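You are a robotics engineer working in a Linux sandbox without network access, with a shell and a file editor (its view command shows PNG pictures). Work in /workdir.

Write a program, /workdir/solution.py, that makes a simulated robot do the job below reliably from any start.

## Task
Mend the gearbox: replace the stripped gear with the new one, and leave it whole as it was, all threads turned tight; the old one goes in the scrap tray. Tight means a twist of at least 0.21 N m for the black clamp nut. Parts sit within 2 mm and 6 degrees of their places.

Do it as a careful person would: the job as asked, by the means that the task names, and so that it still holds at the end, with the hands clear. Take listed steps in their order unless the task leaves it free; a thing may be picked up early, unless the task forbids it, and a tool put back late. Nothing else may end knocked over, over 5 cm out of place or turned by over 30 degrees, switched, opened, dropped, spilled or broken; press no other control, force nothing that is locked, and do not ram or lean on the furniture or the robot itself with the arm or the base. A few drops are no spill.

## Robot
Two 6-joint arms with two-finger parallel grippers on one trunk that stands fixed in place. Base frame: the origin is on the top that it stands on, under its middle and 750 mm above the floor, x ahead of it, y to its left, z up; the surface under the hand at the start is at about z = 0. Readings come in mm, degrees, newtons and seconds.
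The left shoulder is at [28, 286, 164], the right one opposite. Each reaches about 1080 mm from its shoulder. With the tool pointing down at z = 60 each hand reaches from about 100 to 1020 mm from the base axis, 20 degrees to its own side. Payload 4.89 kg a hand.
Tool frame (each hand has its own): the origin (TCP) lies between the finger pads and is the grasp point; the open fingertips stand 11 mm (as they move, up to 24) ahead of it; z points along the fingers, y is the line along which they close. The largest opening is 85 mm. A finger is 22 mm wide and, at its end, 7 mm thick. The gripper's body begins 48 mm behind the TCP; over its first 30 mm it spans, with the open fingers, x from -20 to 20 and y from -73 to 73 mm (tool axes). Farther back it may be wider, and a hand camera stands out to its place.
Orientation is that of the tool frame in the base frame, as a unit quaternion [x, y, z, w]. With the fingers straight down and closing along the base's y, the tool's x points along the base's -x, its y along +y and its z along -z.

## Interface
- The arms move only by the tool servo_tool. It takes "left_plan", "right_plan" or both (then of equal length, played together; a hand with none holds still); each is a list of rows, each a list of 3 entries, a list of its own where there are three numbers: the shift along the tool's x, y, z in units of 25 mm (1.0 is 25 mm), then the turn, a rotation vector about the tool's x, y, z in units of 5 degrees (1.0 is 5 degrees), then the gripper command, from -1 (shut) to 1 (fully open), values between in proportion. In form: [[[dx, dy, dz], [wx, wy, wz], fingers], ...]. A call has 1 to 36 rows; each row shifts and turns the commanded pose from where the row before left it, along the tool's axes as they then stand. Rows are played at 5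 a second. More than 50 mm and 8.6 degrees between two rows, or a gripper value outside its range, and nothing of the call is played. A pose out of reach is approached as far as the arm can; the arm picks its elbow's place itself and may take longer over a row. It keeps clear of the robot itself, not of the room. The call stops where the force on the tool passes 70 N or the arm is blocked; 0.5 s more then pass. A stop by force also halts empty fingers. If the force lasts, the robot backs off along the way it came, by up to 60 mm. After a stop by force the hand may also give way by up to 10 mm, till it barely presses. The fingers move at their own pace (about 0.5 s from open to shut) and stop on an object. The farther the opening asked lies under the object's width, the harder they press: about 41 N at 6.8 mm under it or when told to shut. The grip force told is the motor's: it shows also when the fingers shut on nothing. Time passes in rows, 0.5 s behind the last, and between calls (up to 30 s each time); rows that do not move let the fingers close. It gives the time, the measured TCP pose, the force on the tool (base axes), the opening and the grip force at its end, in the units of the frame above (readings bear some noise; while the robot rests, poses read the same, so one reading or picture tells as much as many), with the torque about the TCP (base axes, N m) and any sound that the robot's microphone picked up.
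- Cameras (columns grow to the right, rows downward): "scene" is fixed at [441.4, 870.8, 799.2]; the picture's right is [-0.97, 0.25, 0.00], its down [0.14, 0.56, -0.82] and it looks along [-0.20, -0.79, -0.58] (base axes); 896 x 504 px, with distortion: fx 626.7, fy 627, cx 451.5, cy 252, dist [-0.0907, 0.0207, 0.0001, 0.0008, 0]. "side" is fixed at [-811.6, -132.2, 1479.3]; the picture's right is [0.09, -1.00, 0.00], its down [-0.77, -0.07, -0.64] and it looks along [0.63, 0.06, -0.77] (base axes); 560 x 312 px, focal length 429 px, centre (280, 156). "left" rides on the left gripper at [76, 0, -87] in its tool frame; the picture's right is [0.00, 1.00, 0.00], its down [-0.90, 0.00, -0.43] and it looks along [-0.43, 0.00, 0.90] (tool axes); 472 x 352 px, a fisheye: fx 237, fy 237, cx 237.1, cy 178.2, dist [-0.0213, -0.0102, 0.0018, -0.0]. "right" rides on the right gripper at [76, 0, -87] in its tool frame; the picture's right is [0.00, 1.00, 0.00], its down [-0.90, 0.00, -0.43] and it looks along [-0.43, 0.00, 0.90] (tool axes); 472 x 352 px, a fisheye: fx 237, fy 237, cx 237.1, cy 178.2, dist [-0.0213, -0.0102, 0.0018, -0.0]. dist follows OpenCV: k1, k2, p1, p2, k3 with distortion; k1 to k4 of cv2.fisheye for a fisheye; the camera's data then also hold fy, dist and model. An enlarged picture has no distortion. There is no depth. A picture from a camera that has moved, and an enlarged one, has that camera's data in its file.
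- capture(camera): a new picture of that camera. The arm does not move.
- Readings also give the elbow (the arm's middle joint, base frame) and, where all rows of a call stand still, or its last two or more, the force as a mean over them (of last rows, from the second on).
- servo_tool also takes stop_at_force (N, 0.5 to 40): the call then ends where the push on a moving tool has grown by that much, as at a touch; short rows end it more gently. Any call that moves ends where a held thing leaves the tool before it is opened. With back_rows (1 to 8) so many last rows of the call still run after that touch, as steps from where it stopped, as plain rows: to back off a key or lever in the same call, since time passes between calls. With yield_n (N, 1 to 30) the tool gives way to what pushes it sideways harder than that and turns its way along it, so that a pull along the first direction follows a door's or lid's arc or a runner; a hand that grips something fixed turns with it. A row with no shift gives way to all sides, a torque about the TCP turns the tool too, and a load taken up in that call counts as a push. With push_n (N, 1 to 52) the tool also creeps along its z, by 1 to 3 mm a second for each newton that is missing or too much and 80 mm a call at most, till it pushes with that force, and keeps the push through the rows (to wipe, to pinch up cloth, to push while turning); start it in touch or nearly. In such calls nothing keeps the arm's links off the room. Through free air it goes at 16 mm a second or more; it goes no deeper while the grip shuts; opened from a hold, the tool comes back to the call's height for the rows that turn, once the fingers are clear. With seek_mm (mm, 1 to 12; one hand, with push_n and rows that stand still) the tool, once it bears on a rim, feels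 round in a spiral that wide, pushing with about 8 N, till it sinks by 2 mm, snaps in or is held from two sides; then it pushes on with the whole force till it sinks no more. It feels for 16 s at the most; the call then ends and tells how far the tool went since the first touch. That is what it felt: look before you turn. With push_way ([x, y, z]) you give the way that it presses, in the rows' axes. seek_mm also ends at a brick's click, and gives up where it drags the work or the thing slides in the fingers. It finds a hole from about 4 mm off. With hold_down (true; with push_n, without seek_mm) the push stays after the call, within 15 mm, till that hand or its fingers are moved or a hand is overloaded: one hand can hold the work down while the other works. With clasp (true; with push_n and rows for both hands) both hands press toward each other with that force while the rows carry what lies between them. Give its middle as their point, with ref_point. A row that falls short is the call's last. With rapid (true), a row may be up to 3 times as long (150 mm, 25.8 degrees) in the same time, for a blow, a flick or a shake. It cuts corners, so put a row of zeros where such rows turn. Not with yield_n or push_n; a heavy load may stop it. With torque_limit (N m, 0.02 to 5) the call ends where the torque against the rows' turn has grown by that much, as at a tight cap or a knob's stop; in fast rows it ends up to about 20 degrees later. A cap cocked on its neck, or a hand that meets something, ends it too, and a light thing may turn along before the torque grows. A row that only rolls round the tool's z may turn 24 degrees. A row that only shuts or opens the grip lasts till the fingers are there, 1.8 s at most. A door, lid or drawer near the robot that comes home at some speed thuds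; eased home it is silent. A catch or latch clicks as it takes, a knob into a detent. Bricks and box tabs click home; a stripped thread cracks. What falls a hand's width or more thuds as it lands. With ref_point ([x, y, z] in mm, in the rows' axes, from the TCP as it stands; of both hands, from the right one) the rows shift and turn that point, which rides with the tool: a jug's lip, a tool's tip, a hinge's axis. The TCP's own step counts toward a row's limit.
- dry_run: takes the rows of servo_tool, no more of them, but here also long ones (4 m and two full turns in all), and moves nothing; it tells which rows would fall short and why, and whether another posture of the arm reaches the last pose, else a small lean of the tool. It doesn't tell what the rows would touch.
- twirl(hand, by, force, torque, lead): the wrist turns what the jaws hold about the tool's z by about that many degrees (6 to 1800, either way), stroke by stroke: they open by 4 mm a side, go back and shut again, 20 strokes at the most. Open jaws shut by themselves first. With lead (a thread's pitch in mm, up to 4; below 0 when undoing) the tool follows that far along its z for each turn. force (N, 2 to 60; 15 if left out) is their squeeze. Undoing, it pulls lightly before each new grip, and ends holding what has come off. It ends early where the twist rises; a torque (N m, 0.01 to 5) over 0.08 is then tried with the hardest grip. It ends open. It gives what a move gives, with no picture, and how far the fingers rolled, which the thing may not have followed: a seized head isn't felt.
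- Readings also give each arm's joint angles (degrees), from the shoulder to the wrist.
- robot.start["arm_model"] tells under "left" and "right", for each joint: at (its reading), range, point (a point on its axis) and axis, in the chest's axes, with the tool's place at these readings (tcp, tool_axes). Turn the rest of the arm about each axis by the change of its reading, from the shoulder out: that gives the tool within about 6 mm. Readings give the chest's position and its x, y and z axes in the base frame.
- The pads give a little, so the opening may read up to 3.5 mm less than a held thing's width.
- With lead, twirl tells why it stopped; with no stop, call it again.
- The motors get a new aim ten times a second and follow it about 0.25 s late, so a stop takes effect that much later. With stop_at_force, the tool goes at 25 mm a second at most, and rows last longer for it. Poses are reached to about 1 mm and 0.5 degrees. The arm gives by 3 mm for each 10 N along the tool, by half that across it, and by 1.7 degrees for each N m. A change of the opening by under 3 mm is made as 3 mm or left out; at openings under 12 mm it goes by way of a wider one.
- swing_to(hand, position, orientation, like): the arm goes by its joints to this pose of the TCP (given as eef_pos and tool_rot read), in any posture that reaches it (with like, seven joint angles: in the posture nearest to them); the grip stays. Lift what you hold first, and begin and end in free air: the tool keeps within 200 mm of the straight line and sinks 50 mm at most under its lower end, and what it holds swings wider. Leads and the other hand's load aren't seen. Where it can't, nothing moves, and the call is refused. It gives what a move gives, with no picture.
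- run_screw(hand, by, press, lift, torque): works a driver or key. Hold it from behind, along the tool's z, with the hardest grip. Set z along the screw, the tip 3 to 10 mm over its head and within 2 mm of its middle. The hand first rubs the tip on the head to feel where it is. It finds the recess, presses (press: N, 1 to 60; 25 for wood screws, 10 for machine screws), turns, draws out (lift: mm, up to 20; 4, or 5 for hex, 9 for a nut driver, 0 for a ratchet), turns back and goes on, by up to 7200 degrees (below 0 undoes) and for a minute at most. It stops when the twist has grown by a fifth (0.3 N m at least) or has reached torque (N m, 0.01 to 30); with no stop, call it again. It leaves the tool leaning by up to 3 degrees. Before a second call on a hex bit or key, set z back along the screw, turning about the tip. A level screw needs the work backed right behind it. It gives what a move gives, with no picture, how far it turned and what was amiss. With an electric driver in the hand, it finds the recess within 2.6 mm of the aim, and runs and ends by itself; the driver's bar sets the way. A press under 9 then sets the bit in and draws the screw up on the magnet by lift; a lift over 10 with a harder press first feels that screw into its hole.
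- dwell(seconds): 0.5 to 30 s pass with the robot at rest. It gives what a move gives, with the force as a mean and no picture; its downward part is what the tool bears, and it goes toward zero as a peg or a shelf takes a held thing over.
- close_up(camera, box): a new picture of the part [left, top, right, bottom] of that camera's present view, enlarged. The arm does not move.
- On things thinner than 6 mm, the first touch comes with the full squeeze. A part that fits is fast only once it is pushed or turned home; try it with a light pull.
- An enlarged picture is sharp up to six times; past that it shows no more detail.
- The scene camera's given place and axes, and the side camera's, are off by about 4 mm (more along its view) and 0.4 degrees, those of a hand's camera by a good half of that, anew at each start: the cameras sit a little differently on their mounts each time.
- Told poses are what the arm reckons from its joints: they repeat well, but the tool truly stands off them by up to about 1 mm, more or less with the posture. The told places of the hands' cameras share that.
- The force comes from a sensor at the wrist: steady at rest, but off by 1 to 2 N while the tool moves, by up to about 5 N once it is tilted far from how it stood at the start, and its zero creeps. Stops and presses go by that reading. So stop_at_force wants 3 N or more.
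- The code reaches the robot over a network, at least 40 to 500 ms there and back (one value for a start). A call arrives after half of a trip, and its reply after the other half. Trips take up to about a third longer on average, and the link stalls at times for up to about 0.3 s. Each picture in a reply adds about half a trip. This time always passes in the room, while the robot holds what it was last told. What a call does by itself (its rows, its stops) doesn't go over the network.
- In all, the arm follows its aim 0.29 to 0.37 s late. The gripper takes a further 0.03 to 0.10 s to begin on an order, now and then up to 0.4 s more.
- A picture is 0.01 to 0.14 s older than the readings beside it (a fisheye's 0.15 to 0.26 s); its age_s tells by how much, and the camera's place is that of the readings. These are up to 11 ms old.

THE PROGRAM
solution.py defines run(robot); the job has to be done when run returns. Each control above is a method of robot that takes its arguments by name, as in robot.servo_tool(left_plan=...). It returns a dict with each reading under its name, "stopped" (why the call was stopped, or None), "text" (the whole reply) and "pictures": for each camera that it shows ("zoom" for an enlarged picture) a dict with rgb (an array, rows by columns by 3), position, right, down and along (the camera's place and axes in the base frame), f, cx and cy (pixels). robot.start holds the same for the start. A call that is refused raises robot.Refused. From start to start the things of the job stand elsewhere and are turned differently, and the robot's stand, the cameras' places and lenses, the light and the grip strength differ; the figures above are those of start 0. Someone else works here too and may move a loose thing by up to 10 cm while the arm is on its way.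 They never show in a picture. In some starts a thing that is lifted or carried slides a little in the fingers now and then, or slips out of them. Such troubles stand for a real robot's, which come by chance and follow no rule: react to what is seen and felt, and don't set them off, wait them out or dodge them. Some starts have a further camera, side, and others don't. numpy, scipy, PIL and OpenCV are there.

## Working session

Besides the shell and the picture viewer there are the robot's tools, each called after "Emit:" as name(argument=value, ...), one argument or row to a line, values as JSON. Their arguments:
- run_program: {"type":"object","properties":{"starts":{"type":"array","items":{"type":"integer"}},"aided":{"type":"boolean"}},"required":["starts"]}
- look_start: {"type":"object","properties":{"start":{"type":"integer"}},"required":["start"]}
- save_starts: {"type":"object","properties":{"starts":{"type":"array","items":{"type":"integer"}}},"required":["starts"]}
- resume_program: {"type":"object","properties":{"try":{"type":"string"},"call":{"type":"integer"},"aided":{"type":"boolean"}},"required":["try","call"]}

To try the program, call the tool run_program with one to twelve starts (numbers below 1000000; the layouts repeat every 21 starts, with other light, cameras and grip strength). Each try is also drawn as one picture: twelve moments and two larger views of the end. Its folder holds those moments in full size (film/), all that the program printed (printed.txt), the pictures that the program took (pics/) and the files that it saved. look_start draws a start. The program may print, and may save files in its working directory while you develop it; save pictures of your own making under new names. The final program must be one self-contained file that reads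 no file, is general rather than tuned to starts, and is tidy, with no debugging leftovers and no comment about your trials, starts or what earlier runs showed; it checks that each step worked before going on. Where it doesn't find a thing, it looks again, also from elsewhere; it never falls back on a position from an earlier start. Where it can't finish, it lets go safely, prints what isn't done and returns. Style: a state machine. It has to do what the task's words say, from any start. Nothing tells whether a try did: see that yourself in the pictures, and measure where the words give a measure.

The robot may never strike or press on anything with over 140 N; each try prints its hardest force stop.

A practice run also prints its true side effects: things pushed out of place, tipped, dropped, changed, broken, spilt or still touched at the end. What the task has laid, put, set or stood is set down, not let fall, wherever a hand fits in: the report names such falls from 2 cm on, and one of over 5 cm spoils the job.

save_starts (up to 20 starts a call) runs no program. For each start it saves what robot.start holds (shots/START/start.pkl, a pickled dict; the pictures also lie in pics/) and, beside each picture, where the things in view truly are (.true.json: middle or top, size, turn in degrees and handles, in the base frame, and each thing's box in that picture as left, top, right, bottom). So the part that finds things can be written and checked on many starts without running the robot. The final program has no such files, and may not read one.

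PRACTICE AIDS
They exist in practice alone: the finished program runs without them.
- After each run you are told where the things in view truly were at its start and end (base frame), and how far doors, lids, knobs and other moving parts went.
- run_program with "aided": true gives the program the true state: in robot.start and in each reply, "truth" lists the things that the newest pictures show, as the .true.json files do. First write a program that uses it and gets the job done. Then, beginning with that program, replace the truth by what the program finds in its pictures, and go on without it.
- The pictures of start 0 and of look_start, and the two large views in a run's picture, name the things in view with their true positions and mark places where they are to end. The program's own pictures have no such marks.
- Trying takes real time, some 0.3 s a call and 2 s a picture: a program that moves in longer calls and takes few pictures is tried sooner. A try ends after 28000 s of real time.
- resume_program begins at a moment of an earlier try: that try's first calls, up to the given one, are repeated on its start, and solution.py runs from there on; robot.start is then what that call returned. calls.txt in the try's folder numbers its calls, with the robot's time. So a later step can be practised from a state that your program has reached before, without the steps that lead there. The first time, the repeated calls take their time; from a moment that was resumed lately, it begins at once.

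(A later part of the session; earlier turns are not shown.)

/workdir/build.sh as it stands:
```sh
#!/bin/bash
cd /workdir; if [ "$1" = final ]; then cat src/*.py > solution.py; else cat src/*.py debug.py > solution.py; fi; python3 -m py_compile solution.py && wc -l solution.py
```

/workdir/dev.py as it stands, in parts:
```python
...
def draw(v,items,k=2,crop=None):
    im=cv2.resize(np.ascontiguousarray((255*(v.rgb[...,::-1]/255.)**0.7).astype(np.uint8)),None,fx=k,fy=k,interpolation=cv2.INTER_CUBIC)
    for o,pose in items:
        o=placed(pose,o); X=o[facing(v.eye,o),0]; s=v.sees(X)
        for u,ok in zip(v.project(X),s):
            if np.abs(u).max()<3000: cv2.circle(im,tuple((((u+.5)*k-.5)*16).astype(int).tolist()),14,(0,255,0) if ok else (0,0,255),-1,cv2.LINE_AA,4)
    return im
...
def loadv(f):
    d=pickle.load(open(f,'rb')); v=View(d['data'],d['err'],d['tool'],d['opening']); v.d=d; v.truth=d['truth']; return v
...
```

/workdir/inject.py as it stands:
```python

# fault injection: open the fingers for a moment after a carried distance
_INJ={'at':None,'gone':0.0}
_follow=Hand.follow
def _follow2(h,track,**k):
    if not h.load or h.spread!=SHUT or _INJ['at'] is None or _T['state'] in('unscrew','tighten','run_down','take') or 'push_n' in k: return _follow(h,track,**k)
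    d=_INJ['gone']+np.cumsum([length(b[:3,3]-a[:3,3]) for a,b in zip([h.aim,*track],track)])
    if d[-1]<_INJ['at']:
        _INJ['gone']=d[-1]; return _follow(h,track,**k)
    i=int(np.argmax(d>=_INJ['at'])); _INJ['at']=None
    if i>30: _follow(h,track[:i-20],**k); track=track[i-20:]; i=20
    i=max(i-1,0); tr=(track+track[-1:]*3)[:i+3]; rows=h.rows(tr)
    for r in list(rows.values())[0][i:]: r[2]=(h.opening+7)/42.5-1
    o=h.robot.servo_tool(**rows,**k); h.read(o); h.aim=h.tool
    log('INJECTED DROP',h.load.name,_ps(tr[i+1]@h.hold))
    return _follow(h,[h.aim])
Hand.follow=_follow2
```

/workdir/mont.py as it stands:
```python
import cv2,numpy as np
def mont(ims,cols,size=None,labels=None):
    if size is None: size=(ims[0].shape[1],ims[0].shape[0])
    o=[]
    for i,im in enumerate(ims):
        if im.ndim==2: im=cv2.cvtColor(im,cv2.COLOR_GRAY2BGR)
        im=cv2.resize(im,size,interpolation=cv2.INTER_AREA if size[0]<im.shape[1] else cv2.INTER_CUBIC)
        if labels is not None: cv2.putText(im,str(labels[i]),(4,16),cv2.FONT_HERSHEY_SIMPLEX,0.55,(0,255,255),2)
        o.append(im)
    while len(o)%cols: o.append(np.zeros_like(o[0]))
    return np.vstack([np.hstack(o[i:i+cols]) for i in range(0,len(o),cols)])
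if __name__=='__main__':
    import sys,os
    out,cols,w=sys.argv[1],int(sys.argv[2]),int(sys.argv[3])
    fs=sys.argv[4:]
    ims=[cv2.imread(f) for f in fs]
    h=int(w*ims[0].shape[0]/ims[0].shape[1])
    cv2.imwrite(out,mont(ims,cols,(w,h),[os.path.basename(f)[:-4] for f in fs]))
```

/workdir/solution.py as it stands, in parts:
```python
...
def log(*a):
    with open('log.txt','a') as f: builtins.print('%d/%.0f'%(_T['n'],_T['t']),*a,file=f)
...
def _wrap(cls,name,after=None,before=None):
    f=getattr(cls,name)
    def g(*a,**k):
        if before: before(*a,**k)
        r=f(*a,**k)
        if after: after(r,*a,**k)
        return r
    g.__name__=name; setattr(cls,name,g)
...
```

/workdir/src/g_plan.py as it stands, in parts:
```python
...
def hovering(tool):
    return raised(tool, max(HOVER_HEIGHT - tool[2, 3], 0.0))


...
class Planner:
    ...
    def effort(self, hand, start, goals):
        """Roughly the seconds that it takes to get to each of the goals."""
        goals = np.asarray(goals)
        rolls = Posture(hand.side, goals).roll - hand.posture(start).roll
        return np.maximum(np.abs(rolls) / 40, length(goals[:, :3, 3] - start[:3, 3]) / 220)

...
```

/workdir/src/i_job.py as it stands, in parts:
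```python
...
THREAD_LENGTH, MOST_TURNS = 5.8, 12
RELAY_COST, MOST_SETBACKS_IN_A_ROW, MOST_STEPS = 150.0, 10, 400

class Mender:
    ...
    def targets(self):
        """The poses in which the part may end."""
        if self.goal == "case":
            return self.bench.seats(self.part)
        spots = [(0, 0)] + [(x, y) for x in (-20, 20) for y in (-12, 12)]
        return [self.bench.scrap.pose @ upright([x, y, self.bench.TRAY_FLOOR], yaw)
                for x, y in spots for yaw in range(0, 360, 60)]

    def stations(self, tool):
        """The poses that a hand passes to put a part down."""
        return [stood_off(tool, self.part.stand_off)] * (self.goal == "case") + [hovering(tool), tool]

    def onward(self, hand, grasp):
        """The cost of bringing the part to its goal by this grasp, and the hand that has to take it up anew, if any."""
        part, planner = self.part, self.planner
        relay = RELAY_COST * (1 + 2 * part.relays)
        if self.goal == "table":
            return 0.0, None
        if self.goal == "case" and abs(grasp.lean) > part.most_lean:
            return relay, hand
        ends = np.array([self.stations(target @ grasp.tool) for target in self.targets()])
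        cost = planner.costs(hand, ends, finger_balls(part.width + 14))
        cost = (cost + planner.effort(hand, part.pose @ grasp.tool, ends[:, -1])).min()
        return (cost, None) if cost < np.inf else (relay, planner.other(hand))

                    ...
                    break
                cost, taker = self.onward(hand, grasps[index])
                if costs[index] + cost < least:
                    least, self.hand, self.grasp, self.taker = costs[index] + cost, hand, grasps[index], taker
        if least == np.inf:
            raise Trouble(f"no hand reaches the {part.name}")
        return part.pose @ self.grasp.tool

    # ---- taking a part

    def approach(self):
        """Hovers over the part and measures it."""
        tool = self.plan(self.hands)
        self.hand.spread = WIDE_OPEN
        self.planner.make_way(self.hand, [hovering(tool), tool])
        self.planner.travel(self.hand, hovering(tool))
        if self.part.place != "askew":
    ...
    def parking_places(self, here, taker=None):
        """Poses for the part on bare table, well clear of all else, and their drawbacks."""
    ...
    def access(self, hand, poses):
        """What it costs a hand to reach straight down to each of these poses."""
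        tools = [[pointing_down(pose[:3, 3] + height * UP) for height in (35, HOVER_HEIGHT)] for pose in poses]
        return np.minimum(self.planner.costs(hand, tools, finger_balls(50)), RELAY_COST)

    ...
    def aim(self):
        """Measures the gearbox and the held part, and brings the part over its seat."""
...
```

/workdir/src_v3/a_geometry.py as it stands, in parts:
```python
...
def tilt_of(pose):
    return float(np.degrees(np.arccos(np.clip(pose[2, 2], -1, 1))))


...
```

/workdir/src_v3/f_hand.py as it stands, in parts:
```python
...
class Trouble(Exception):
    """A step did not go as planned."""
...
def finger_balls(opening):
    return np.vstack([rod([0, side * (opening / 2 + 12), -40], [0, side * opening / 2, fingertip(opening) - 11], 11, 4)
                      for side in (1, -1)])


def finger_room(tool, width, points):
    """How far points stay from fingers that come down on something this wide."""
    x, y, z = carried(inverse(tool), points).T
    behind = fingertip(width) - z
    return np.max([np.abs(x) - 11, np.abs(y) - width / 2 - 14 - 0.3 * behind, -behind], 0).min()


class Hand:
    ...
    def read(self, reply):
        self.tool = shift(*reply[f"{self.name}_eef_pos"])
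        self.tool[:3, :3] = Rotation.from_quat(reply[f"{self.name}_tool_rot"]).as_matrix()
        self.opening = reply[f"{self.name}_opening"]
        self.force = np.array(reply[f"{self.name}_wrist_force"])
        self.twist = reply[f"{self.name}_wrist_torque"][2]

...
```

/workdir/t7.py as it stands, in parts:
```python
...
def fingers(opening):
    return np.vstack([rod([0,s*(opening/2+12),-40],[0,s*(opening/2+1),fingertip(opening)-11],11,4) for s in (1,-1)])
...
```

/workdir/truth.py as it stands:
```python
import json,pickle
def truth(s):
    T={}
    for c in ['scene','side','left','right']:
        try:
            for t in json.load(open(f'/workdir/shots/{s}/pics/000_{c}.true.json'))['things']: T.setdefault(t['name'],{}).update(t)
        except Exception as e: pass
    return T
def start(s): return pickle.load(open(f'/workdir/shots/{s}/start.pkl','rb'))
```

```bash
cd /workdir && python3 - <<'E'
s=open('src/i_job.py').read()
a=s.index('    def onward(self, hand, grasp):'); b=s.index('    # ---- taking a part')
s=s[:a]+'''    def delivery(self, hand, grasp):
        """The cost of bringing the part straight to its goal by this grasp."""
        part, planner = self.part, self.planner
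        if self.goal == "table":
            return 0.0
        if self.goal == "case" and abs(grasp.lean) > part.most_lean:
            return np.inf
        ends = np.array([self.stations(target @ grasp.tool) for target in self.targets()])
        costs = planner.costs(hand, ends, finger_balls(part.width + 14))
        return (costs + planner.effort(hand, part.pose @ grasp.tool, ends[:, -1])).min()

    def relay(self):
        """The cost of bringing the part to its goal by way of the table, and the hand that takes it on from there."""
        part = self.part
        yaws = part.grasp_yaws[::1 if part is self.bench.cover else 5]
        grasps = [part.grasp(yaw, lean) for yaw in yaws for lean in range(-STEEPEST_LEAN, STEEPEST_LEAN + 1, 15)]
        costs = [min(self.delivery(hand, grasp) for grasp in grasps) for hand in self.hands]
        return RELAY_COST * (1 + 2 * part.relays) + min(costs), self.hands[np.argmin(costs)]

    def drawbacks(self, grasps):
        """Rates grasps: the best come straight down, across the cover, and with room for the fingers."""
        part, clutter, costs = self.part, self.bench.clutter(self.part), []
        for grasp in grasps:
            tool = part.pose @ grasp.tool
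            cramped = 0 if part.place == "case" else max(3 - finger_room(tool, grasp.width, clutter), 0)
            lengthwise = abs(grasp.tool[0, 0]) if part is self.bench.cover else 0
            costs.append(1.5 * abs(grasp.lean) + 180 - tilt_of(tool) + 10 * lengthwise + 40 * cramped)
        return np.array(costs)

    def plan(self, hands):
        """Chooses the hand and its grasp. Where no hand reaches both ends, the part goes by way of the table."""
        part, planner = self.part, self.planner
        grasps = part.grasps(part.most_lean if part.place == "case" else STEEPEST_LEAN)
        if not grasps:
            raise Trouble(f"the {part.name} cannot be taken as it lies")
        tools = np.array([part.pose @ grasp.tool for grasp in grasps])
        drawbacks, relay, least = self.drawbacks(grasps), self.relay(), np.inf
        for hand in hands:
            costs = drawbacks + planner.costs(hand, [[tool, hovering(tool)] for tool in tools], finger_balls(50))
            costs += planner.effort(hand, hand.aim, tools) + 12 * (not hand.calibrated) + 4 * (hand.aim[2, 3] > 400)
            if self.goal == "table" and len(hands) > 1:
                places, place_costs = self.parking_places(part.pose)
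                costs += (place_costs + self.access(hand, places)).min()
            for index in np.argsort(costs):
                if costs[index] >= least:
                    break
                direct = self.delivery(hand, grasps[index])
                cost, taker = (direct, None) if direct < relay[0] else relay
                if costs[index] + cost < least:
                    least, self.hand, self.grasp, self.taker = costs[index] + cost, hand, grasps[index], taker
        if least == np.inf:
            raise Trouble(f"no hand reaches the {part.name}")
        return part.pose @ self.grasp.tool

'''+s[b:]
s=s.replace('''RELAY_COST, MOST_SETBACKS_IN_A_ROW, MOST_STEPS = 150.0, 10, 400''','''STEEPEST_LEAN, RELAY_COST = 45, 150.0
MOST_SETBACKS_IN_A_ROW, MOST_STEPS = 10, 400''')
open('src/i_job.py','w').write(s)
E
export OMP_NUM_THREADS=1 OPENBLAS_NUM_THREADS=1; (python3 mock.py 12 13 7 > /tmp/a.txt 2>&1 &  python3 mock.py 11 10 17 0 > /tmp/b.txt 2>&1; wait); cat /tmp/a.txt /tmp/b.txt
```

```text
12 OK t580 n314 cpu51 -330.0 84 23 84 26 11 cla:r>(270,-40) cov:r15>(210,-100) out:r15>(270,40) str:r>(290,140) str:l45>s new:l30>(290,220) new:r15>c out:r15>c cov:r15>c cla:r>c
13 OK t489 n224 cpu64 -190.0 24 22 50 68 9 cla:l>(450,-20) cov:l>(530,-20) out:l>(350,-60) str:l>(230,40) str:r15>s new:l>c out:l>c cov:l>c cla:l>c
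7 OK t436 n190 cpu46 -190.0 42 24 104 57 15 cla:l>(270,-20) cov:l>(530,280) out:l>(390,220) str:l15>s new:r>(190,20) new:l>c out:l>c cov:l>c cla:l>c
11 OK t554 n307 cpu64 -190.0 37 22 148 50 22 cla:l>(190,-20) cov:l>(530,200) out:l>(250,-220) str:l>s new:r>(230,40) new:l15>c out:l>c cov:l>c cla:l>c
10 OK t507 n227 cpu86 -190.0 32 21 50 78 3 cla:l>(570,-20) cov:l>(550,100) out:l>(250,-160) str:l>(310,120) str:r15>s new:l>c out:l>c cov:l>c cla:l>c
17 OK t395 n175 cpu30 -110.0 9 240 121 149 15 cla:l>(490,20) cov:l>(550,-80) out:l>(570,80) str:l15>s new:r15>c out:l>c cov:l>c cla:l>c
0 OK t471 n236 cpu43 -190.0 45 28 154 27 15 cla:r>(270,80) cov:l>(250,-160) out:l>(290,-20) str:l15>s new:r>c out:l>c cov:l>c cla:r>c
```

```bash
cd /workdir && cat > x7.py <<'E'

def _lift(m):
    if not hasattr(m,'rng'):
        m.rng=np.random.default_rng(int(m.robot.start['pictures']['left']['rgb'].sum())); m.nl=0
        k=int(m.rng.integers(4)); m.drops={k,4+int(m.rng.integers(4))}; log('DROPS',m.drops)
    _INJ['at']=m.rng.uniform(70,260) if m.nl in m.drops else None; _INJ['gone']=0; m.nl+=1
_wrap(Mender,'lift',before=_lift)
E
./build.sh && cat inject.py x7.py >> solution.py && python3 -c "import solution"
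```

```text
2014 solution.py
```

Emit:
run_program(
  starts=[105,106,107,108,109,110,112,113,119,121,122,123],
  aided=true,
)

```text
start 105: the program ran to its end; ended at 1003 s after 464 calls; force stops 0; side effects: none; picture: runs/025_start105/film.png
truly, at the start (base frame, mm): gearbox case middle [142.0, -8.0, 45.0], turned -72.0 degrees; brass pinion middle [125.0, 45.0, 59.0], turned -72.0 degrees; new gear middle [237.0, 250.0, 14.0], turned -83.0 degrees; orange output gear middle [152.0, -38.0, 82.0], turned -72.0 degrees; clear gearbox cover middle [142.0, -8.0, 84.0], turned -72.0 degrees; black clamp nut middle [137.0, 7.0, 93.0], turned -72.0 degrees; stripped gear middle [137.0, 7.0, 64.0], turned -72.0 degrees; gears scrap top [212.0, -373.0, 4.0], turned -73.0 degrees; gearbox leaflet middle [468.0, -89.0, 133.0], turned -99.0 degrees; green plug middle [376.0, -596.0, 11.0], turned -180.0 degrees; green plug middle [332.0, -596.0, 11.0], turned 180.0 degrees; scrap tray middle [212.0, -373.0, 26.0], turned -73.0 degrees
truly, at the end (base frame, mm): gearbox case middle [141.0, -9.0, 45.0], turned -71.0 degrees; brass pinion middle [123.0, 44.0, 59.0], turned -71.0 degrees; new gear middle [136.0, 6.0, 64.0], turned -71.0 degrees; orange output gear middle [151.0, -40.0, 82.0], turned -71.0 degrees; clear gearbox cover middle [141.0, -9.0, 84.0], turned -71.0 degrees; black clamp nut middle [136.0, 6.0, 93.0], turned -86.0 degrees; stripped gear middle [214.0, -351.0, 14.0], turned -13.0 degrees; gears scrap top [212.0, -373.0, 4.0], turned -73.0 degrees
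set_down: the cover slipped out of the fingers
aim: the cover slipped out of the fingers
The gearbox is mended.

start 106: the program ran to its end; ended at 838 s after 325 calls; force stops 1, the hardest at 70 N; side effects: gears leaflet is still touched; gears worn was dropped, not set down; picture: runs/025_start106/film.png
truly, at the start (base frame, mm): gearbox case middle [199.0, 56.0, 45.0], turned -116.0 degrees; brass pinion middle [224.0, 106.0, 59.0], turned -116.0 degrees; new gear middle [206.0, 311.0, 14.0], turned -89.0 degrees; orange output gear middle [185.0, 27.0, 82.0], turned -116.0 degrees; clear gearbox cover middle [199.0, 56.0, 84.0], turned -116.0 degrees; black clamp nut middle [206.0, 70.0, 93.0], turned -116.0 degrees; stripped gear middle [206.0, 70.0, 64.0], turned -116.0 degrees; gears scrap top [230.0, -295.0, 4.0], turned -64.0 degrees; gearbox leaflet middle [435.0, 66.0, 133.0], turned -91.0 degrees; blue t-shirt middle [311.0, 572.0, 28.0], its own corners (two of the hem, then the upper outer ends) [[252.0, 520.0, 2.0], [290.0, 608.0, 1.0], [369.0, 508.0, 1.0], [327.0, 525.0, 37.0]], the middle of its top edge [335.0, 535.0, 29.0], 22% lying open; spares tray middle [210.0, 311.0, 21.0], turned -89.0 degrees
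truly, at the end (base frame, mm): gearbox case middle [199.0, 55.0, 45.0], turned -116.0 degrees; brass pinion middle [224.0, 105.0, 59.0], turned -116.0 degrees; new gear middle [206.0, 311.0, 14.0], turned -89.0 degrees; orange output gear middle [189.0, -141.0, 17.0], turned -117.0 degrees; clear gearbox cover middle [518.0, -326.0, 8.0], turned 63.0 degrees; black clamp nut middle [412.0, -239.0, 13.0], turned -98.0 degrees; stripped gear middle [301.0, 38.0, 10.0], turned 3.0 degrees; gears scrap top [230.0, -295.0, 4.0], turned -64.0 degrees; gearbox leaflet middle [436.0, 66.0, 133.0], turned -91.0 degrees; spares tray middle [210.0, 311.0, 21.0], turned -89.0 degrees
set_down: the stripped gear slipped out of the fingers
lift: the stripped gear slipped out of the fingers
hand_over: the right hand did not get hold of the stripped gear
hand_over: the right hand did not get hold of the stripped gear
hand_over: the right hand did not get hold of the stripped gear
hand_over: the right hand did not get hold of the stripped gear
hand_over: the left arm found no free way
hand_over: the left arm found no free way
hand_over: the left arm found no free way
hand_over: the left arm found no free way
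hand_over: the left arm found no free way
hand_over: the left arm found no free way
hand_over: the left arm found no free way
hand_over: the left arm found no free way
hand_over: the left arm found no free way
hand_over: the left arm found no free way
Not done: the stripped gear is not in the scrap tray; the new gear is not in its place; the output gear is not in its place; the cover is not in its place; the clamp nut is not in its place; the clamp nut has not been tightened.

start 107: the program ran to its end; ended at 928 s after 424 calls; force stops 0; side effects: none; picture: runs/025_start107/film.png
truly, at the start (base frame, mm): gearbox case middle [208.0, 21.0, 45.0], turned -73.0 degrees; brass pinion middle [192.0, 75.0, 59.0], turned -73.0 degrees; new gear middle [207.0, 235.0, 14.0], turned -108.0 degrees; orange output gear middle [218.0, -9.0, 82.0], turned -73.0 degrees; clear gearbox cover middle [208.0, 21.0, 84.0], turned -73.0 degrees; black clamp nut middle [203.0, 36.0, 93.0], turned -73.0 degrees; stripped gear middle [203.0, 36.0, 64.0], turned -73.0 degrees; gears scrap top [203.0, -343.0, 4.0], turned -94.0 degrees; gearbox leaflet middle [470.0, 9.0, 133.0], turned -85.0 degrees; spares tray middle [211.0, 233.0, 21.0], turned -108.0 degrees; blue t-shirt middle [311.0, 522.0, 28.0], its own corners (two of the hem, then the upper outer ends) [[252.0, 470.0, 2.0], [290.0, 558.0, 1.0], [369.0, 458.0, 1.0], [327.0, 475.0, 37.0]], the middle of its top edge [335.0, 485.0, 29.0], 22% lying open
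truly, at the end (base frame, mm): gearbox case middle [208.0, 21.0, 45.0], turned -73.0 degrees; brass pinion middle [191.0, 75.0, 59.0], turned -73.0 degrees; new gear middle [203.0, 37.0, 64.0], turned -162.0 degrees; orange output gear middle [218.0, -9.0, 82.0], turned -52.0 degrees; clear gearbox cover middle [209.0, 21.0, 84.0], turned -73.0 degrees; black clamp nut middle [203.0, 37.0, 93.0], turned 155.0 degrees; stripped gear middle [215.0, -324.0, 14.0], turned -33.0 degrees; gears scrap top [203.0, -343.0, 4.0], turned -94.0 degrees
set_down: the clamp nut slipped out of the fingers
lift: the output gear slipped out of the fingers
take: the cover is not where it was expected
The gearbox is mended.

start 108: the program ran to its end; ended at 434 s after 179 calls; force stops 0; side effects: none; picture: runs/025_start108/film.png
truly, at the start (base frame, mm): gearbox case middle [153.0, -75.0, 45.0], turned -86.0 degrees; brass pinion middle [149.0, -19.0, 59.0], turned -86.0 degrees; new gear middle [205.0, 223.0, 14.0], turned -124.0 degrees; orange output gear middle [156.0, -107.0, 82.0], turned -86.0 degrees; clear gearbox cover middle [153.0, -75.0, 84.0], turned -86.0 degrees; black clamp nut middle [152.0, -59.0, 93.0], turned -86.0 degrees; stripped gear middle [152.0, -59.0, 64.0], turned -86.0 degrees; gears scrap top [198.0, -375.0, 4.0], turned -96.0 degrees; gearbox leaflet middle [468.0, -100.0, 133.0], turned -77.0 degrees; green plug middle [376.0, -646.0, 11.0], turned -180.0 degrees; green plug middle [332.0, -646.0, 11.0], turned 180.0 degrees; red plug middle [294.0, -648.0, 10.0], turned -180.0 degrees; scrap tray middle [198.0, -375.0, 26.0], turned -96.0 degrees; red plug middle [250.0, -648.0, 10.0], turned -180.0 degrees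; blue plug middle [212.0, -648.0, 9.0], turned -180.0 degrees; green lead middle [354.0, -748.0, 7.0]
truly, at the end (base frame, mm): gearbox case middle [153.0, -74.0, 45.0], turned -85.0 degrees; brass pinion middle [148.0, -18.0, 59.0], turned -85.0 degrees; new gear middle [205.0, 223.0, 14.0], turned -124.0 degrees; orange output gear middle [156.0, -106.0, 82.0], turned -86.0 degrees; clear gearbox cover middle [153.0, -75.0, 84.0], turned -85.0 degrees; black clamp nut middle [231.0, -220.0, 13.0], turned -21.0 degrees; stripped gear middle [152.0, -58.0, 64.0], turned -85.0 degrees; gears scrap top [198.0, -375.0, 4.0], turned -96.0 degrees
set_down: the cover slipped out of the fingers
approach: the cover cannot be taken as it lies
approach: the cover cannot be taken as it lies
approach: the cover cannot be taken as it lies
approach: the cover cannot be taken as it lies
approach: the cover cannot be taken as it lies
approach: the cover cannot be taken as it lies
approach: the cover cannot be taken as it lies
approach: the cover cannot be taken as it lies
approach: the cover cannot be taken as it lies
Not done: the stripped gear is not in the scrap tray; the new gear is not in its place; the cover is not in its place; the clamp nut is not in its place; the clamp nut has not been tightened.

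start 109: the program ran to its end; ended at 919 s after 468 calls; force stops 0; side effects: none; picture: runs/025_start109/film.png
truly, at the start (base frame, mm): gearbox case middle [178.0, 22.0, 45.0], turned -39.0 degrees; new gear middle [294.0, 294.0, 14.0], turned -85.0 degrees; orange output gear middle [203.0, 2.0, 82.0], turned -39.0 degrees; clear gearbox cover middle [178.0, 22.0, 84.0], turned -39.0 degrees; black clamp nut middle [166.0, 32.0, 93.0], turned -39.0 degrees; stripped gear middle [166.0, 32.0, 64.0], turned -39.0 degrees; gears scrap top [242.0, -329.0, 4.0], turned -65.0 degrees; gearbox leaflet middle [463.0, -37.0, 133.0], turned -89.0 degrees
truly, at the end (base frame, mm): gearbox case middle [177.0, 20.0, 45.0], turned -39.0 degrees; brass pinion middle [133.0, 55.0, 59.0], turned -39.0 degrees; new gear middle [164.0, 30.0, 64.0], turned -129.0 degrees; orange output gear middle [201.0, 0.0, 82.0], turned -38.0 degrees; clear gearbox cover middle [176.0, 20.0, 84.0], turned -39.0 degrees; black clamp nut middle [164.0, 30.0, 93.0], turned -50.0 degrees; stripped gear middle [241.0, -335.0, 14.0], turned -123.0 degrees; gears scrap top [242.0, -329.0, 4.0], turned -65.0 degrees
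set_down: the cover slipped out of the fingers
lift: the cover slipped out of the fingers
search: the right arm found no free way
search: the right arm found no free way
aim: the gearbox is not where it was expected
The gearbox is mended.

start 110: the program ran to its end; ended at 607 s after 249 calls; force stops 0; side effects: none; picture: runs/025_start110/film.png
truly, at the start (base frame, mm): gearbox case middle [193.0, -38.0, 45.0], turned -108.0 degrees; brass pinion middle [210.0, 15.0, 59.0], turned -108.0 degrees; new gear middle [217.0, 178.0, 14.0], turned -89.0 degrees; orange output gear middle [183.0, -69.0, 82.0], turned -108.0 degrees; clear gearbox cover middle [193.0, -38.0, 84.0], turned -108.0 degrees; black clamp nut middle [198.0, -23.0, 93.0], turned -108.0 degrees; stripped gear middle [198.0, -23.0, 64.0], turned -108.0 degrees; gears scrap top [212.0, -426.0, 4.0], turned -77.0 degrees; gearbox leaflet middle [445.0, -159.0, 133.0], turned -91.0 degrees; scrap tray middle [212.0, -426.0, 26.0], turned -77.0 degrees; green plug middle [376.0, -646.0, 11.0], turned -180.0 degrees; green plug middle [332.0, -646.0, 11.0], turned 180.0 degrees; red plug middle [294.0, -648.0, 10.0], turned -180.0 degrees; red plug middle [250.0, -648.0, 10.0], turned -180.0 degrees; blue plug middle [212.0, -648.0, 9.0], turned -180.0 degrees
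truly, at the end (base frame, mm): gearbox case middle [193.0, -37.0, 45.0], turned -108.0 degrees; brass pinion middle [210.0, 16.0, 59.0], turned -108.0 degrees; new gear middle [217.0, 179.0, 14.0], turned -89.0 degrees; orange output gear middle [183.0, -68.0, 82.0], turned -108.0 degrees; clear gearbox cover middle [193.0, -37.0, 84.0], turned -108.0 degrees; black clamp nut middle [194.0, 146.0, 17.0], turned 155.0 degrees; stripped gear middle [198.0, -22.0, 64.0], turned -108.0 degrees; gears scrap top [212.0, -426.0, 4.0], turned -77.0 degrees
set_down: the clamp nut slipped out of the fingers
search: the clamp nut is not to be seen
search: the clamp nut is not to be seen
search: the clamp nut is not to be seen
search: the clamp nut is not to be seen
search: the left arm found no free way
approach: no hand reaches the clamp nut
approach: no hand reaches the clamp nut
approach: no hand reaches the clamp nut
approach: no hand reaches the clamp nut
Not done: the stripped gear is not in the scrap tray; the new gear is not in its place; the clamp nut is not in its place; the clamp nut has not been tightened.

start 112: the program ran to its end; ended at 962 s after 400 calls; force stops 0; side effects: none; picture: runs/025_start112/film.png
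truly, at the start (base frame, mm): gearbox case middle [188.0, -148.0, 45.0], turned -47.0 degrees; brass pinion middle [149.0, -107.0, 59.0], turned -47.0 degrees; new gear middle [216.0, 191.0, 14.0], turned -106.0 degrees; orange output gear middle [210.0, -171.0, 82.0], turned -47.0 degrees; clear gearbox cover middle [188.0, -148.0, 84.0], turned -47.0 degrees; black clamp nut middle [177.0, -136.0, 93.0], turned -47.0 degrees; stripped gear middle [177.0, -136.0, 64.0], turned -47.0 degrees; gears scrap top [211.0, -351.0, 4.0], turned -78.0 degrees; gearbox leaflet middle [470.0, -79.0, 133.0], turned -104.0 degrees; green plug middle [376.0, -596.0, 11.0], turned -180.0 degrees; green plug middle [332.0, -596.0, 11.0], turned 180.0 degrees; red plug middle [294.0, -598.0, 10.0], turned -180.0 degrees; red plug middle [250.0, -598.0, 10.0], turned -180.0 degrees; green lead middle [354.0, -698.0, 7.0]; blue plug middle [212.0, -598.0, 9.0], turned -180.0 degrees; red lead middle [272.0, -699.0, 7.0]
truly, at the end (base frame, mm): gearbox case middle [188.0, -147.0, 45.0], turned -47.0 degrees; brass pinion middle [149.0, -107.0, 59.0], turned -47.0 degrees; new gear middle [216.0, 191.0, 14.0], turned -106.0 degrees; orange output gear middle [209.0, -171.0, 82.0], turned -47.0 degrees; clear gearbox cover middle [188.0, -147.0, 84.0], turned -47.0 degrees; black clamp nut middle [287.0, -83.0, 15.0], turned -169.0 degrees; stripped gear middle [177.0, -136.0, 64.0], turned -47.0 degrees; gears scrap top [211.0, -351.0, 4.0], turned -78.0 degrees
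set_down: the clamp nut slipped out of the fingers
search: the clamp nut is not to be seen
search: the clamp nut is not to be seen
search: the clamp nut is not to be seen
search: the clamp nut is not to be seen
search: the clamp nut is not to be seen
search: the clamp nut is not to be seen
search: the clamp nut is not to be seen
search: the clamp nut is not to be seen
search: the clamp nut is not to be seen
Not done: the stripped gear is not in the scrap tray; the new gear is not in its place; the clamp nut is not in its place; the clamp nut has not been tightened.

start 113: the program ran to its end; ended at 792 s after 436 calls; force stops 0; side effects: none; picture: runs/025_start113/film.png
truly, at the start (base frame, mm): gearbox case middle [207.0, -180.0, 45.0], turned -90.0 degrees; brass pinion middle [207.0, -124.0, 59.0], turned -90.0 degrees; new gear middle [209.0, 219.0, 14.0], turned -102.0 degrees; orange output gear middle [207.0, -212.0, 82.0], turned -90.0 degrees; clear gearbox cover middle [207.0, -180.0, 84.0], turned -90.0 degrees; black clamp nut middle [207.0, -164.0, 93.0], turned -90.0 degrees; stripped gear middle [207.0, -164.0, 64.0], turned -90.0 degrees; gears scrap top [246.0, -381.0, 4.0], turned -60.0 degrees; gearbox leaflet middle [472.0, -130.0, 133.0], turned -93.0 degrees; green plug middle [376.0, -646.0, 11.0], turned -180.0 degrees; green plug middle [332.0, -646.0, 11.0], turned 180.0 degrees; red plug middle [294.0, -648.0, 10.0], turned -180.0 degrees; red plug middle [250.0, -648.0, 10.0], turned -180.0 degrees; green lead middle [354.0, -748.0, 7.0]; blue plug middle [212.0, -648.0, 9.0], turned -180.0 degrees; red lead middle [272.0, -749.0, 7.0]
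truly, at the end (base frame, mm): gearbox case middle [206.0, -180.0, 45.0], turned -90.0 degrees; brass pinion middle [206.0, -124.0, 59.0], turned -89.0 degrees; new gear middle [206.0, -164.0, 64.0], turned -180.0 degrees; orange output gear middle [207.0, -212.0, 82.0], turned 0.0 degrees; clear gearbox cover middle [207.0, -180.0, 84.0], turned -90.0 degrees; black clamp nut middle [206.0, -164.0, 93.0], turned -38.0 degrees; stripped gear middle [245.0, -384.0, 14.0], turned 29.0 degrees; gears scrap top [246.0, -381.0, 4.0], turned -60.0 degrees
set_down: the stripped gear slipped out of the fingers
take: the new gear is not where it was expected
set_down: the new gear slipped out of the fingers
The gearbox is mended.

start 119: the program ran to its end; ended at 1266 s after 545 calls; force stops 0; side effects: none; picture: runs/025_start119/film.png
truly, at the start (base frame, mm): gearbox case middle [187.0, 28.0, 45.0], turned -65.0 degrees; brass pinion middle [163.0, 79.0, 59.0], turned -65.0 degrees; new gear middle [213.0, 289.0, 14.0], turned -65.0 degrees; orange output gear middle [200.0, -1.0, 82.0], turned -65.0 degrees; clear gearbox cover middle [187.0, 28.0, 84.0], turned -65.0 degrees; black clamp nut middle [180.0, 42.0, 93.0], turned -65.0 degrees; stripped gear middle [180.0, 42.0, 64.0], turned -65.0 degrees; gears scrap top [201.0, -312.0, 4.0], turned -82.0 degrees; gearbox leaflet middle [483.0, 45.0, 133.0], turned -73.0 degrees
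truly, at the end (base frame, mm): gearbox case middle [186.0, 27.0, 45.0], turned -65.0 degrees; brass pinion middle [162.0, 78.0, 59.0], turned -65.0 degrees; new gear middle [213.0, 289.0, 14.0], turned -65.0 degrees; orange output gear middle [290.0, 120.0, 17.0], turned -65.0 degrees; clear gearbox cover middle [442.0, -284.0, 8.0], turned 171.0 degrees; black clamp nut middle [331.0, -101.0, 13.0], turned 31.0 degrees; stripped gear middle [176.0, 12.0, 81.0], turned -83.0 degrees; gears scrap top [201.0, -312.0, 4.0], turned -82.0 degrees
set_down: the cover slipped out of the fingers
set_down: the stripped gear slipped out of the fingers
search: the stripped gear is not to be seen
search: the stripped gear is not to be seen
search: the stripped gear is not to be seen
search: the stripped gear is not to be seen
search: the stripped gear is not to be seen
search: the right arm found no free way
search: the stripped gear is not to be seen
search: the stripped gear is not to be seen
search: the left arm found no free way
Not done: the stripped gear is not in the scrap tray; the new gear is not in its place; the output gear is not in its place; the cover is not in its place; the clamp nut is not in its place; the clamp nut has not been tightened.

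start 121: the program ran to its end; ended at 953 s after 394 calls; force stops 0; side effects: none; picture: runs/025_start121/film.png
truly, at the start (base frame, mm): gearbox case middle [198.0, 55.0, 45.0], turned -69.0 degrees; brass pinion middle [178.0, 107.0, 59.0], turned -69.0 degrees; new gear middle [215.0, 321.0, 14.0], turned -68.0 degrees; orange output gear middle [210.0, 25.0, 82.0], turned -69.0 degrees; clear gearbox cover middle [198.0, 55.0, 84.0], turned -69.0 degrees; black clamp nut middle [192.0, 70.0, 93.0], turned -69.0 degrees; stripped gear middle [192.0, 70.0, 64.0], turned -69.0 degrees; gears scrap top [226.0, -281.0, 4.0], turned -96.0 degrees; gearbox leaflet middle [469.0, -62.0, 133.0], turned -78.0 degrees; blue t-shirt middle [311.0, 572.0, 28.0], its own corners (two of the hem, then the upper outer ends) [[252.0, 520.0, 2.0], [290.0, 608.0, 1.0], [369.0, 508.0, 1.0], [327.0, 525.0, 37.0]], the middle of its top edge [335.0, 535.0, 29.0], 22% lying open
truly, at the end (base frame, mm): gearbox case middle [197.0, 54.0, 45.0], turned -69.0 degrees; brass pinion middle [177.0, 106.0, 59.0], turned -24.0 degrees; new gear middle [191.0, 69.0, 64.0], turned -89.0 degrees; orange output gear middle [209.0, 24.0, 82.0], turned 28.0 degrees; clear gearbox cover middle [197.0, 54.0, 84.0], turned -69.0 degrees; black clamp nut middle [192.0, 69.0, 93.0], turned -167.0 degrees; stripped gear middle [224.0, -287.0, 14.0], turned -96.0 degrees; gears scrap top [226.0, -281.0, 4.0], turned -96.0 degrees
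set_down: the cover slipped out of the fingers
aim: the cover slipped out of the fingers
The gearbox is mended.

start 122: the program ran to its end; ended at 366 s after 145 calls; force stops 0; side effects: gears leaflet is still touched; picture: runs/025_start122/film.png
truly, at the start (base frame, mm): gearbox case middle [475.0, 190.0, 45.0], turned 79.0 degrees; brass pinion middle [465.0, 135.0, 59.0], turned 79.0 degrees; new gear middle [388.0, -149.0, 14.0], turned 88.0 degrees; orange output gear middle [481.0, 221.0, 82.0], turned 79.0 degrees; clear gearbox cover middle [475.0, 190.0, 84.0], turned 79.0 degrees; black clamp nut middle [472.0, 174.0, 93.0], turned 79.0 degrees; stripped gear middle [472.0, 174.0, 64.0], turned 79.0 degrees; gears scrap top [393.0, 407.0, 4.0], turned 62.0 degrees; scrap tray middle [393.0, 407.0, 26.0], turned 62.0 degrees; blue plug middle [432.0, 649.0, 9.0], turned 0.0 degrees; blue plug middle [388.0, 649.0, 9.0], turned 0.0 degrees; white plug middle [470.0, 646.0, 10.0], turned 0.0 degrees; red plug middle [350.0, 648.0, 10.0], turned 0.0 degrees; white plug middle [514.0, 646.0, 10.0], turned 0.0 degrees; red plug middle [306.0, 648.0, 10.0], turned 0.0 degrees; yellow plug middle [552.0, 647.0, 11.0], turned 0.0 degrees
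truly, at the end (base frame, mm): gearbox case middle [475.0, 190.0, 45.0], turned 79.0 degrees; brass pinion middle [464.0, 135.0, 59.0], turned 79.0 degrees; new gear middle [388.0, -149.0, 14.0], turned 88.0 degrees; orange output gear middle [480.0, 222.0, 82.0], turned 79.0 degrees; clear gearbox cover middle [474.0, 190.0, 84.0], turned 80.0 degrees; black clamp nut middle [570.0, 40.0, 13.0], turned -94.0 degrees; stripped gear middle [472.0, 174.0, 64.0], turned 79.0 degrees; gears scrap top [393.0, 407.0, 4.0], turned 62.0 degrees
set_down: the cover slipped out of the fingers
approach: the cover cannot be taken as it lies
approach: the cover cannot be taken as it lies
approach: the cover cannot be taken as it lies
approach: the cover cannot be taken as it lies
approach: the cover cannot be taken as it lies
approach: the cover cannot be taken as it lies
approach: the cover cannot be taken as it lies
approach: the cover cannot be taken as it lies
approach: the cover cannot be taken as it lies
Not done: the stripped gear is not in the scrap tray; the new gear is not in its place; the cover is not in its place; the clamp nut is not in its place; the clamp nut has not been tightened.

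start 123: the program ran to its end; ended at 1415 s after 529 calls; force stops 0; side effects: none; picture: runs/025_start123/film.png
truly, at the start (base frame, mm): gearbox case middle [174.0, 8.0, 45.0], turned -84.0 degrees; brass pinion middle [169.0, 64.0, 59.0], turned -84.0 degrees; new gear middle [237.0, 217.0, 14.0], turned -67.0 degrees; orange output gear middle [177.0, -24.0, 82.0], turned -84.0 degrees; clear gearbox cover middle [174.0, 8.0, 84.0], turned -84.0 degrees; black clamp nut middle [173.0, 24.0, 93.0], turned -84.0 degrees; stripped gear middle [173.0, 24.0, 64.0], turned -84.0 degrees; gears scrap top [235.0, -299.0, 4.0], turned -84.0 degrees; gearbox leaflet middle [482.0, 61.0, 133.0], turned -79.0 degrees
truly, at the end (base frame, mm): gearbox case middle [173.0, 7.0, 45.0], turned -84.0 degrees; brass pinion middle [168.0, 63.0, 59.0], turned -84.0 degrees; new gear middle [172.0, 23.0, 64.0], turned -84.0 degrees; orange output gear middle [177.0, -25.0, 82.0], turned -174.0 degrees; clear gearbox cover middle [367.0, -185.0, 6.0], turned -61.0 degrees; black clamp nut middle [310.0, -99.0, 13.0], turned -44.0 degrees; stripped gear middle [234.0, -300.0, 14.0], turned -84.0 degrees; gears scrap top [235.0, -299.0, 4.0], turned -84.0 degrees
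set_down: the clamp nut slipped out of the fingers
take: the output gear is not where it was expected
lift: the cover slipped out of the fingers
aim: the gearbox is not where it was expected
aim: the gearbox is not where it was expected
aim: the gearbox is not where it was expected
aim: the gearbox is not where it was expected
search: the cover slipped out of the fingers
search: the cover is not to be seen
search: the cover is not to be seen
take: the fingers did not get hold of the cover
search: the cover is not to be seen
Not done: the cover is not in its place; the clamp nut is not in its place; the clamp nut has not been tightened.
```

```bash
cd /workdir; for s in 106 108 110 112 119 122 123; do echo "== $s"; grep "INJECTED\|sightings\|sort_in\|PRINT.*slipped" runs/025_start$s/log.txt | cut -c1-250 | head -9; done
```

```text
== 106
159/321 INJECTED DROP stripped gear (217.9 -92.0 116.4) y-119.3 t0.0
160/322 PRINT set_down: the stripped gear slipped out of the fingers
175/343   sightings stripped gear v33 | 0.29 (210.9 -4.4 77.1) y-27.5 t0.4 err (-0.1 -0.4 0.2) y1 truetilt 0 | 0.05 (232.0 11.7 8.9) y6.9 t28.7 err (25.3 17.9 -69.3) y35 truetilt 0
188/379   sightings stripped gear v36 | 0.50 (211.7 -4.0 76.9) y-27.5 t0.1 err (0.7 0.1 0.0) y0 truetilt 0 | 0.03 (187.4 -21.3 71.1) y77.6 t72.7 err (-14.3 -14.7 -12.9) y16 truetilt 0
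188/379   sort_in stripped gear askew (211.7 -4.0 76.9) y-27.5 t0.1 err (0.7 0.1 0.0) y0 truetilt 0
214/447 INJECTED DROP stripped gear (390.4 399.8 94.1) y-117.2 t0.2
215/448 PRINT lift: the stripped gear slipped out of the fingers
229/470   sightings stripped gear v43 | 0.11 (390.5 399.2 -1.2) y-27.1 t0.4 err (0.6 0.2 -1.1) y-0 truetilt 0 | 0.03 (419.6 389.5 38.9) y-40.6 t104.5 err (38.4 -13.8 26.4) y-14 truetilt 0
242/504   sightings stripped gear v46 | 0.34 (390.2 400.3 7.8) y-14.1 t179.9 err (0.2 1.3 -12.3) y13 truetilt 0
== 108
148/319 INJECTED DROP cover (155.2 -106.3 212.3) y-85.2 t0.3
149/321 PRINT set_down: the cover slipped out of the fingers
159/340   sightings cover v22 | 0.29 (165.3 -98.7 48.1) y-78.4 t35.3 err (2.5 3.2 -19.5) y7 truetilt 0 | 0.22 (232.7 -227.8 25.2) y-176.2 t69.3 err (106.0 -143.7 -41.0) y-91 truetilt 0
168/385   sightings cover v25 | 0.30 (154.5 -104.4 66.8) y-86.6 t148.0 err (3.8 1.3 -29.1) y-2 truetilt 0 | 0.19 (152.8 -77.7 67.5) y98.5 t145.0 err (3.8 -24.1 -41.3) y-176 truetilt 0
168/385   sort_in cover askew (154.5 -104.4 66.8) y-86.6 t148.0 err (3.8 1.3 -29.1) y-2 truetilt 0
== 110
92/181 INJECTED DROP clamp nut (307.5 104.9 113.5) y21.1 t0.1
93/182 PRINT set_down: the clamp nut slipped out of the fingers
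103/196   sightings clamp nut v18 | 0.26 (205.3 141.5 27.8) y122.6 t133.0 err (2.6 -0.7 2.0) y0 truetilt 62 | 0.27 (234.8 181.2 56.5) y-0.5 t20.8 err (40.5 30.6 51.6) y-0 truetilt 62
112/229   sightings clamp nut v21 | 0.26 (193.0 146.1 28.9) y19.4 t151.0 err (-0.3 -6.1 0.5) y0 truetilt 62 | 0.15 (220.9 169.9 39.8) y-0.0 t173.6 err (26.8 22.4 9.8) y-0 truetilt 62
121/249   sightings clamp nut v24 | 0.21 (212.1 180.6 61.7) y2.7 t22.8 err (22.8 32.8 56.7) y-0 truetilt 62 | 0.12 (242.6 180.9 45.1) y-155.3 t119.6 err (37.3 34.5 21.7) y-0 truetilt 62
131/271   sightings clamp nut v27 | 0.26 (191.1 139.8 26.0) y-127.6 t166.7 err (-2.0 -3.4 -3.6) y0 truetilt 62 | 0.23 (226.2 -1.1 50.2) y-127.7 t166.1 err (35.2 -146.6 20.6) y-0 truetilt 62
140/305   sightings clamp nut v30 | 0.23 (188.0 123.3 24.8) y-88.0 t128.2 err (-14.5 -28.5 -0.2) y0 truetilt 62 | 0.21 (204.6 143.2 22.7) y-77.8 t144.1 err (5.4 -8.3 -4.8) y-0 truetilt 62
153/336   sightings clamp nut v33 | 0.13 (208.9 3.1 23.0) y74.9 t121.2 err (6.6 -135.5 -0.7) y-0 truetilt 62 | 0.13 (237.8 17.9 17.1) y-167.0 t146.0 err (51.0 -128.7 -10.6) y0 truetilt 62
163/359   sightings clamp nut v36 | 0.27 (191.7 139.8 26.2) y-127.8 t168.6 err (-2.1 -3.6 -3.5) y0 truetilt 62 | 0.28 (236.8 181.2 59.4) y-1.5 t19.9 err (41.8 30.9 54.6) y0 truetilt 62
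== 112
107/195 INJECTED DROP clamp nut (250.0 0.0 40.0) y19.2 t0.0
108/197 PRINT set_down: the clamp nut slipped out of the fingers
121/218   sightings clamp nut v19 | 0.28 (282.6 -78.9 17.0) y42.7 t139.9 err (-0.7 -3.4 -8.0) y0 truetilt 90 | 0.27 (396.9 -50.3 46.2) y-127.7 t167.5 err (112.7 33.5 18.5) y-0 truetilt 90
132/248   sightings clamp nut v22 | 0.18 (288.8 -89.4 17.7) y101.9 t148.5 err (-3.3 -2.0 -8.4) y0 truetilt 90 | 0.07 (282.3 -63.8 25.3) y32.2 t128.8 err (-2.7 9.3 2.2) y0 truetilt 90
141/269   sightings clamp nut v25 | 0.11 (394.5 -55.0 47.1) y-58.3 t153.4 err (109.0 33.6 20.4) y-0 truetilt 90 | 0.04 (419.2 -26.3 13.5) y53.2 t82.6 err (144.8 53.7 0.2) y-0 truetilt 90
151/293   sightings clamp nut v28 | 0.29 (282.9 -80.1 14.2) y2.3 t128.0 err (-4.3 -7.4 -8.8) y0 truetilt 90 | 0.25 (396.6 -50.3 44.2) y-127.4 t164.8 err (112.9 33.6 16.6) y-0 truetilt 90
160/323   sightings clamp nut v31 | 0.17 (273.8 -76.4 -17.8) y2.2 t23.7 err (-8.9 3.7 -20.9) y0 truetilt 90 | 0.14 (298.8 -79.1 0.8) y-12.2 t55.7 err (1.4 1.1 -6.9) y0 truetilt 90
169/344   sightings clamp nut v34 | 0.12 (387.3 -54.5 54.9) y-96.7 t140.7 err (107.0 33.3 29.8) y-0 truetilt 90 | 0.12 (420.2 -47.0 27.0) y-13.9 t58.2 err (122.4 33.4 18.9) y-0 truetilt 90
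183/370   sightings clamp nut v37 | 0.29 (282.9 -77.7 22.8) y18.9 t151.4 err (-3.7 -0.9 -3.6) y-0 truetilt 90 | 0.30 (397.3 -49.5 43.4) y-127.8 t165.6 err (113.5 33.7 15.8) y-0 truetilt 90
== 119
138/245 INJECTED DROP cover (249.2 -75.7 123.3) y-96.6 t0.1
139/246 PRINT set_down: the cover slipped out of the fingers
149/261   sightings cover v22 | 0.73 (312.7 -36.8 5.9) y-68.8 t5.0 err (-2.3 0.3 1.7) y0 truetilt 5 | 0.25 (185.1 1.6 64.8) y-76.5 t43.9 err (-120.4 35.7 71.5) y-7 truetilt 5
158/304   sightings cover v25 | 0.70 (313.1 -36.8 4.6) y-68.9 t5.3 err (-1.7 0.3 0.6) y0 truetilt 5 | 0.09 (336.8 -8.5 4.1) y-82.1 t157.0 err (31.5 29.5 -19.2) y-13 truetilt 5
158/304   sort_in cover askew (313.1 -36.8 4.6) y-68.9 t5.3 err (-1.7 0.3 0.6) y0 truetilt 5
222/461 INJECTED DROP stripped gear (184.6 -66.2 117.0) y-90.1 t0.1
223/462 PRINT set_down: the stripped gear slipped out of the fingers
237/478   sightings stripped gear v39 | 0.14 (181.8 7.0 75.5) y24.2 t42.2 err (0.1 -1.4 2.0) y17 truetilt 43 | 0.04 (314.7 -87.6 25.3) y-55.6 t104.9 err (132.3 -107.1 -58.3) y27 truetilt 43
250/512   sightings stripped gear v42 | 0.07 (176.4 7.8 68.4) y71.5 t27.4 err (-3.4 -1.4 -3.6) y-25 truetilt 43 | 0.03 (193.9 32.9 106.8) y-4.7 t58.4 err (25.5 24.8 31.1) y-12 truetilt 43
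== 122
105/213 INJECTED DROP cover (477.6 185.5 123.1) y62.9 t0.2
106/215 PRINT set_down: the cover slipped out of the fingers
116/233   sightings cover v22 | 0.25 (452.3 199.6 4.5) y-103.0 t15.2 err (-13.4 38.6 -66.2) y177 truetilt 0 | 0.24 (473.7 237.1 86.5) y65.3 t75.6 err (-2.1 29.9 -25.6) y-15 truetilt 0
125/279   sightings cover v25 | 0.23 (465.5 193.5 28.0) y-102.8 t20.4 err (-0.3 31.1 -39.8) y177 truetilt 0 | 0.14 (452.2 171.8 7.3) y-83.7 t49.3 err (-21.7 9.8 -94.1) y-164 truetilt 0
134/323   sightings cover v28 | 0.29 (476.2 222.4 103.1) y82.3 t163.3 err (0.2 0.1 12.6) y2 truetilt 0 | 0.20 (483.7 251.8 70.2) y33.1 t79.8 err (1.5 49.5 -43.3) y-47 truetilt 0
134/323   sort_in cover askew (476.2 222.4 103.1) y82.3 t163.3 err (0.2 0.1 12.6) y2 truetilt 0
== 123
111/212 INJECTED DROP clamp nut (222.1 -21.6 113.8) y13.3 t0.1
112/213 PRINT set_down: the clamp nut slipped out of the fingers
124/231   sightings clamp nut v18 | 0.55 (192.5 2.1 81.1) y-0.8 t5.1 err (-0.4 -0.8 1.0) y-0 truetilt 0 | 0.43 (157.7 -26.6 68.3) y-3.5 t45.5 err (-27.1 -28.5 -15.5) y0 truetilt 0
135/268   sightings clamp nut v21 | 0.54 (194.1 2.6 80.6) y-0.4 t0.5 err (0.1 -0.3 0.6) y0 truetilt 0 | 0.26 (176.3 -22.9 108.9) y-41.9 t161.2 err (-19.2 -29.8 3.6) y0 truetilt 0
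135/268   sort_in clamp nut askew (194.1 2.6 80.6) y-0.4 t0.5 err (0.1 -0.3 0.6) y0 truetilt 0
260/528   sort_in output gear table (333.7 -38.4 0.0) y-87.3 t0.0 err (0.7 -0.4 -0.5) y1 truetilt 0
291/594 PRINT lift: the cover slipped out of the fingers
305/617   sightings cover v60 | 0.68 (549.8 -214.9 0.4) y82.6 t0.4 err (-0.2 0.4 0.5) y1 truetilt 0 | 0.17 (535.5 -254.3 69.3) y79.5 t47.4 err (-21.4 -37.3 53.1) y-2 truetilt 0
318/672   sightings cover v63 | 0.65 (550.2 -215.0 2.5) y82.8 t0.2 err (0.2 0.3 2.4) y1 truetilt 0 | 0.13 (535.2 -186.9 -4.7) y-1.0 t28.1 err (-42.8 60.7 -20.7) y-83 truetilt 0
```

```bash
cd /workdir && cat > sv3.py <<'E'
from dev import *
ims=[];lab=[]
for a in sys.argv[2:]:
    r,ks=a.split(':')
    for k in ks.split(','):
        v=loadv('runs/%s/v%03d.pkl'%(r.replace('_','_start'),int(k))); ims.append(cv2.resize(draw(v,[],1),(400,400))); lab.append(r[4:]+':'+k)
cv2.imwrite('v/a.jpg',mont(ims,int(sys.argv[1]),None,lab))
E
python3 sv3.py 4 025_108:20,21,22 025_122:20 025_110:19,20,21 025_122:21 025_112:20,21,22 025_106:44 025_119:40,41,42 025_106:45
```

```text
(no output)
```

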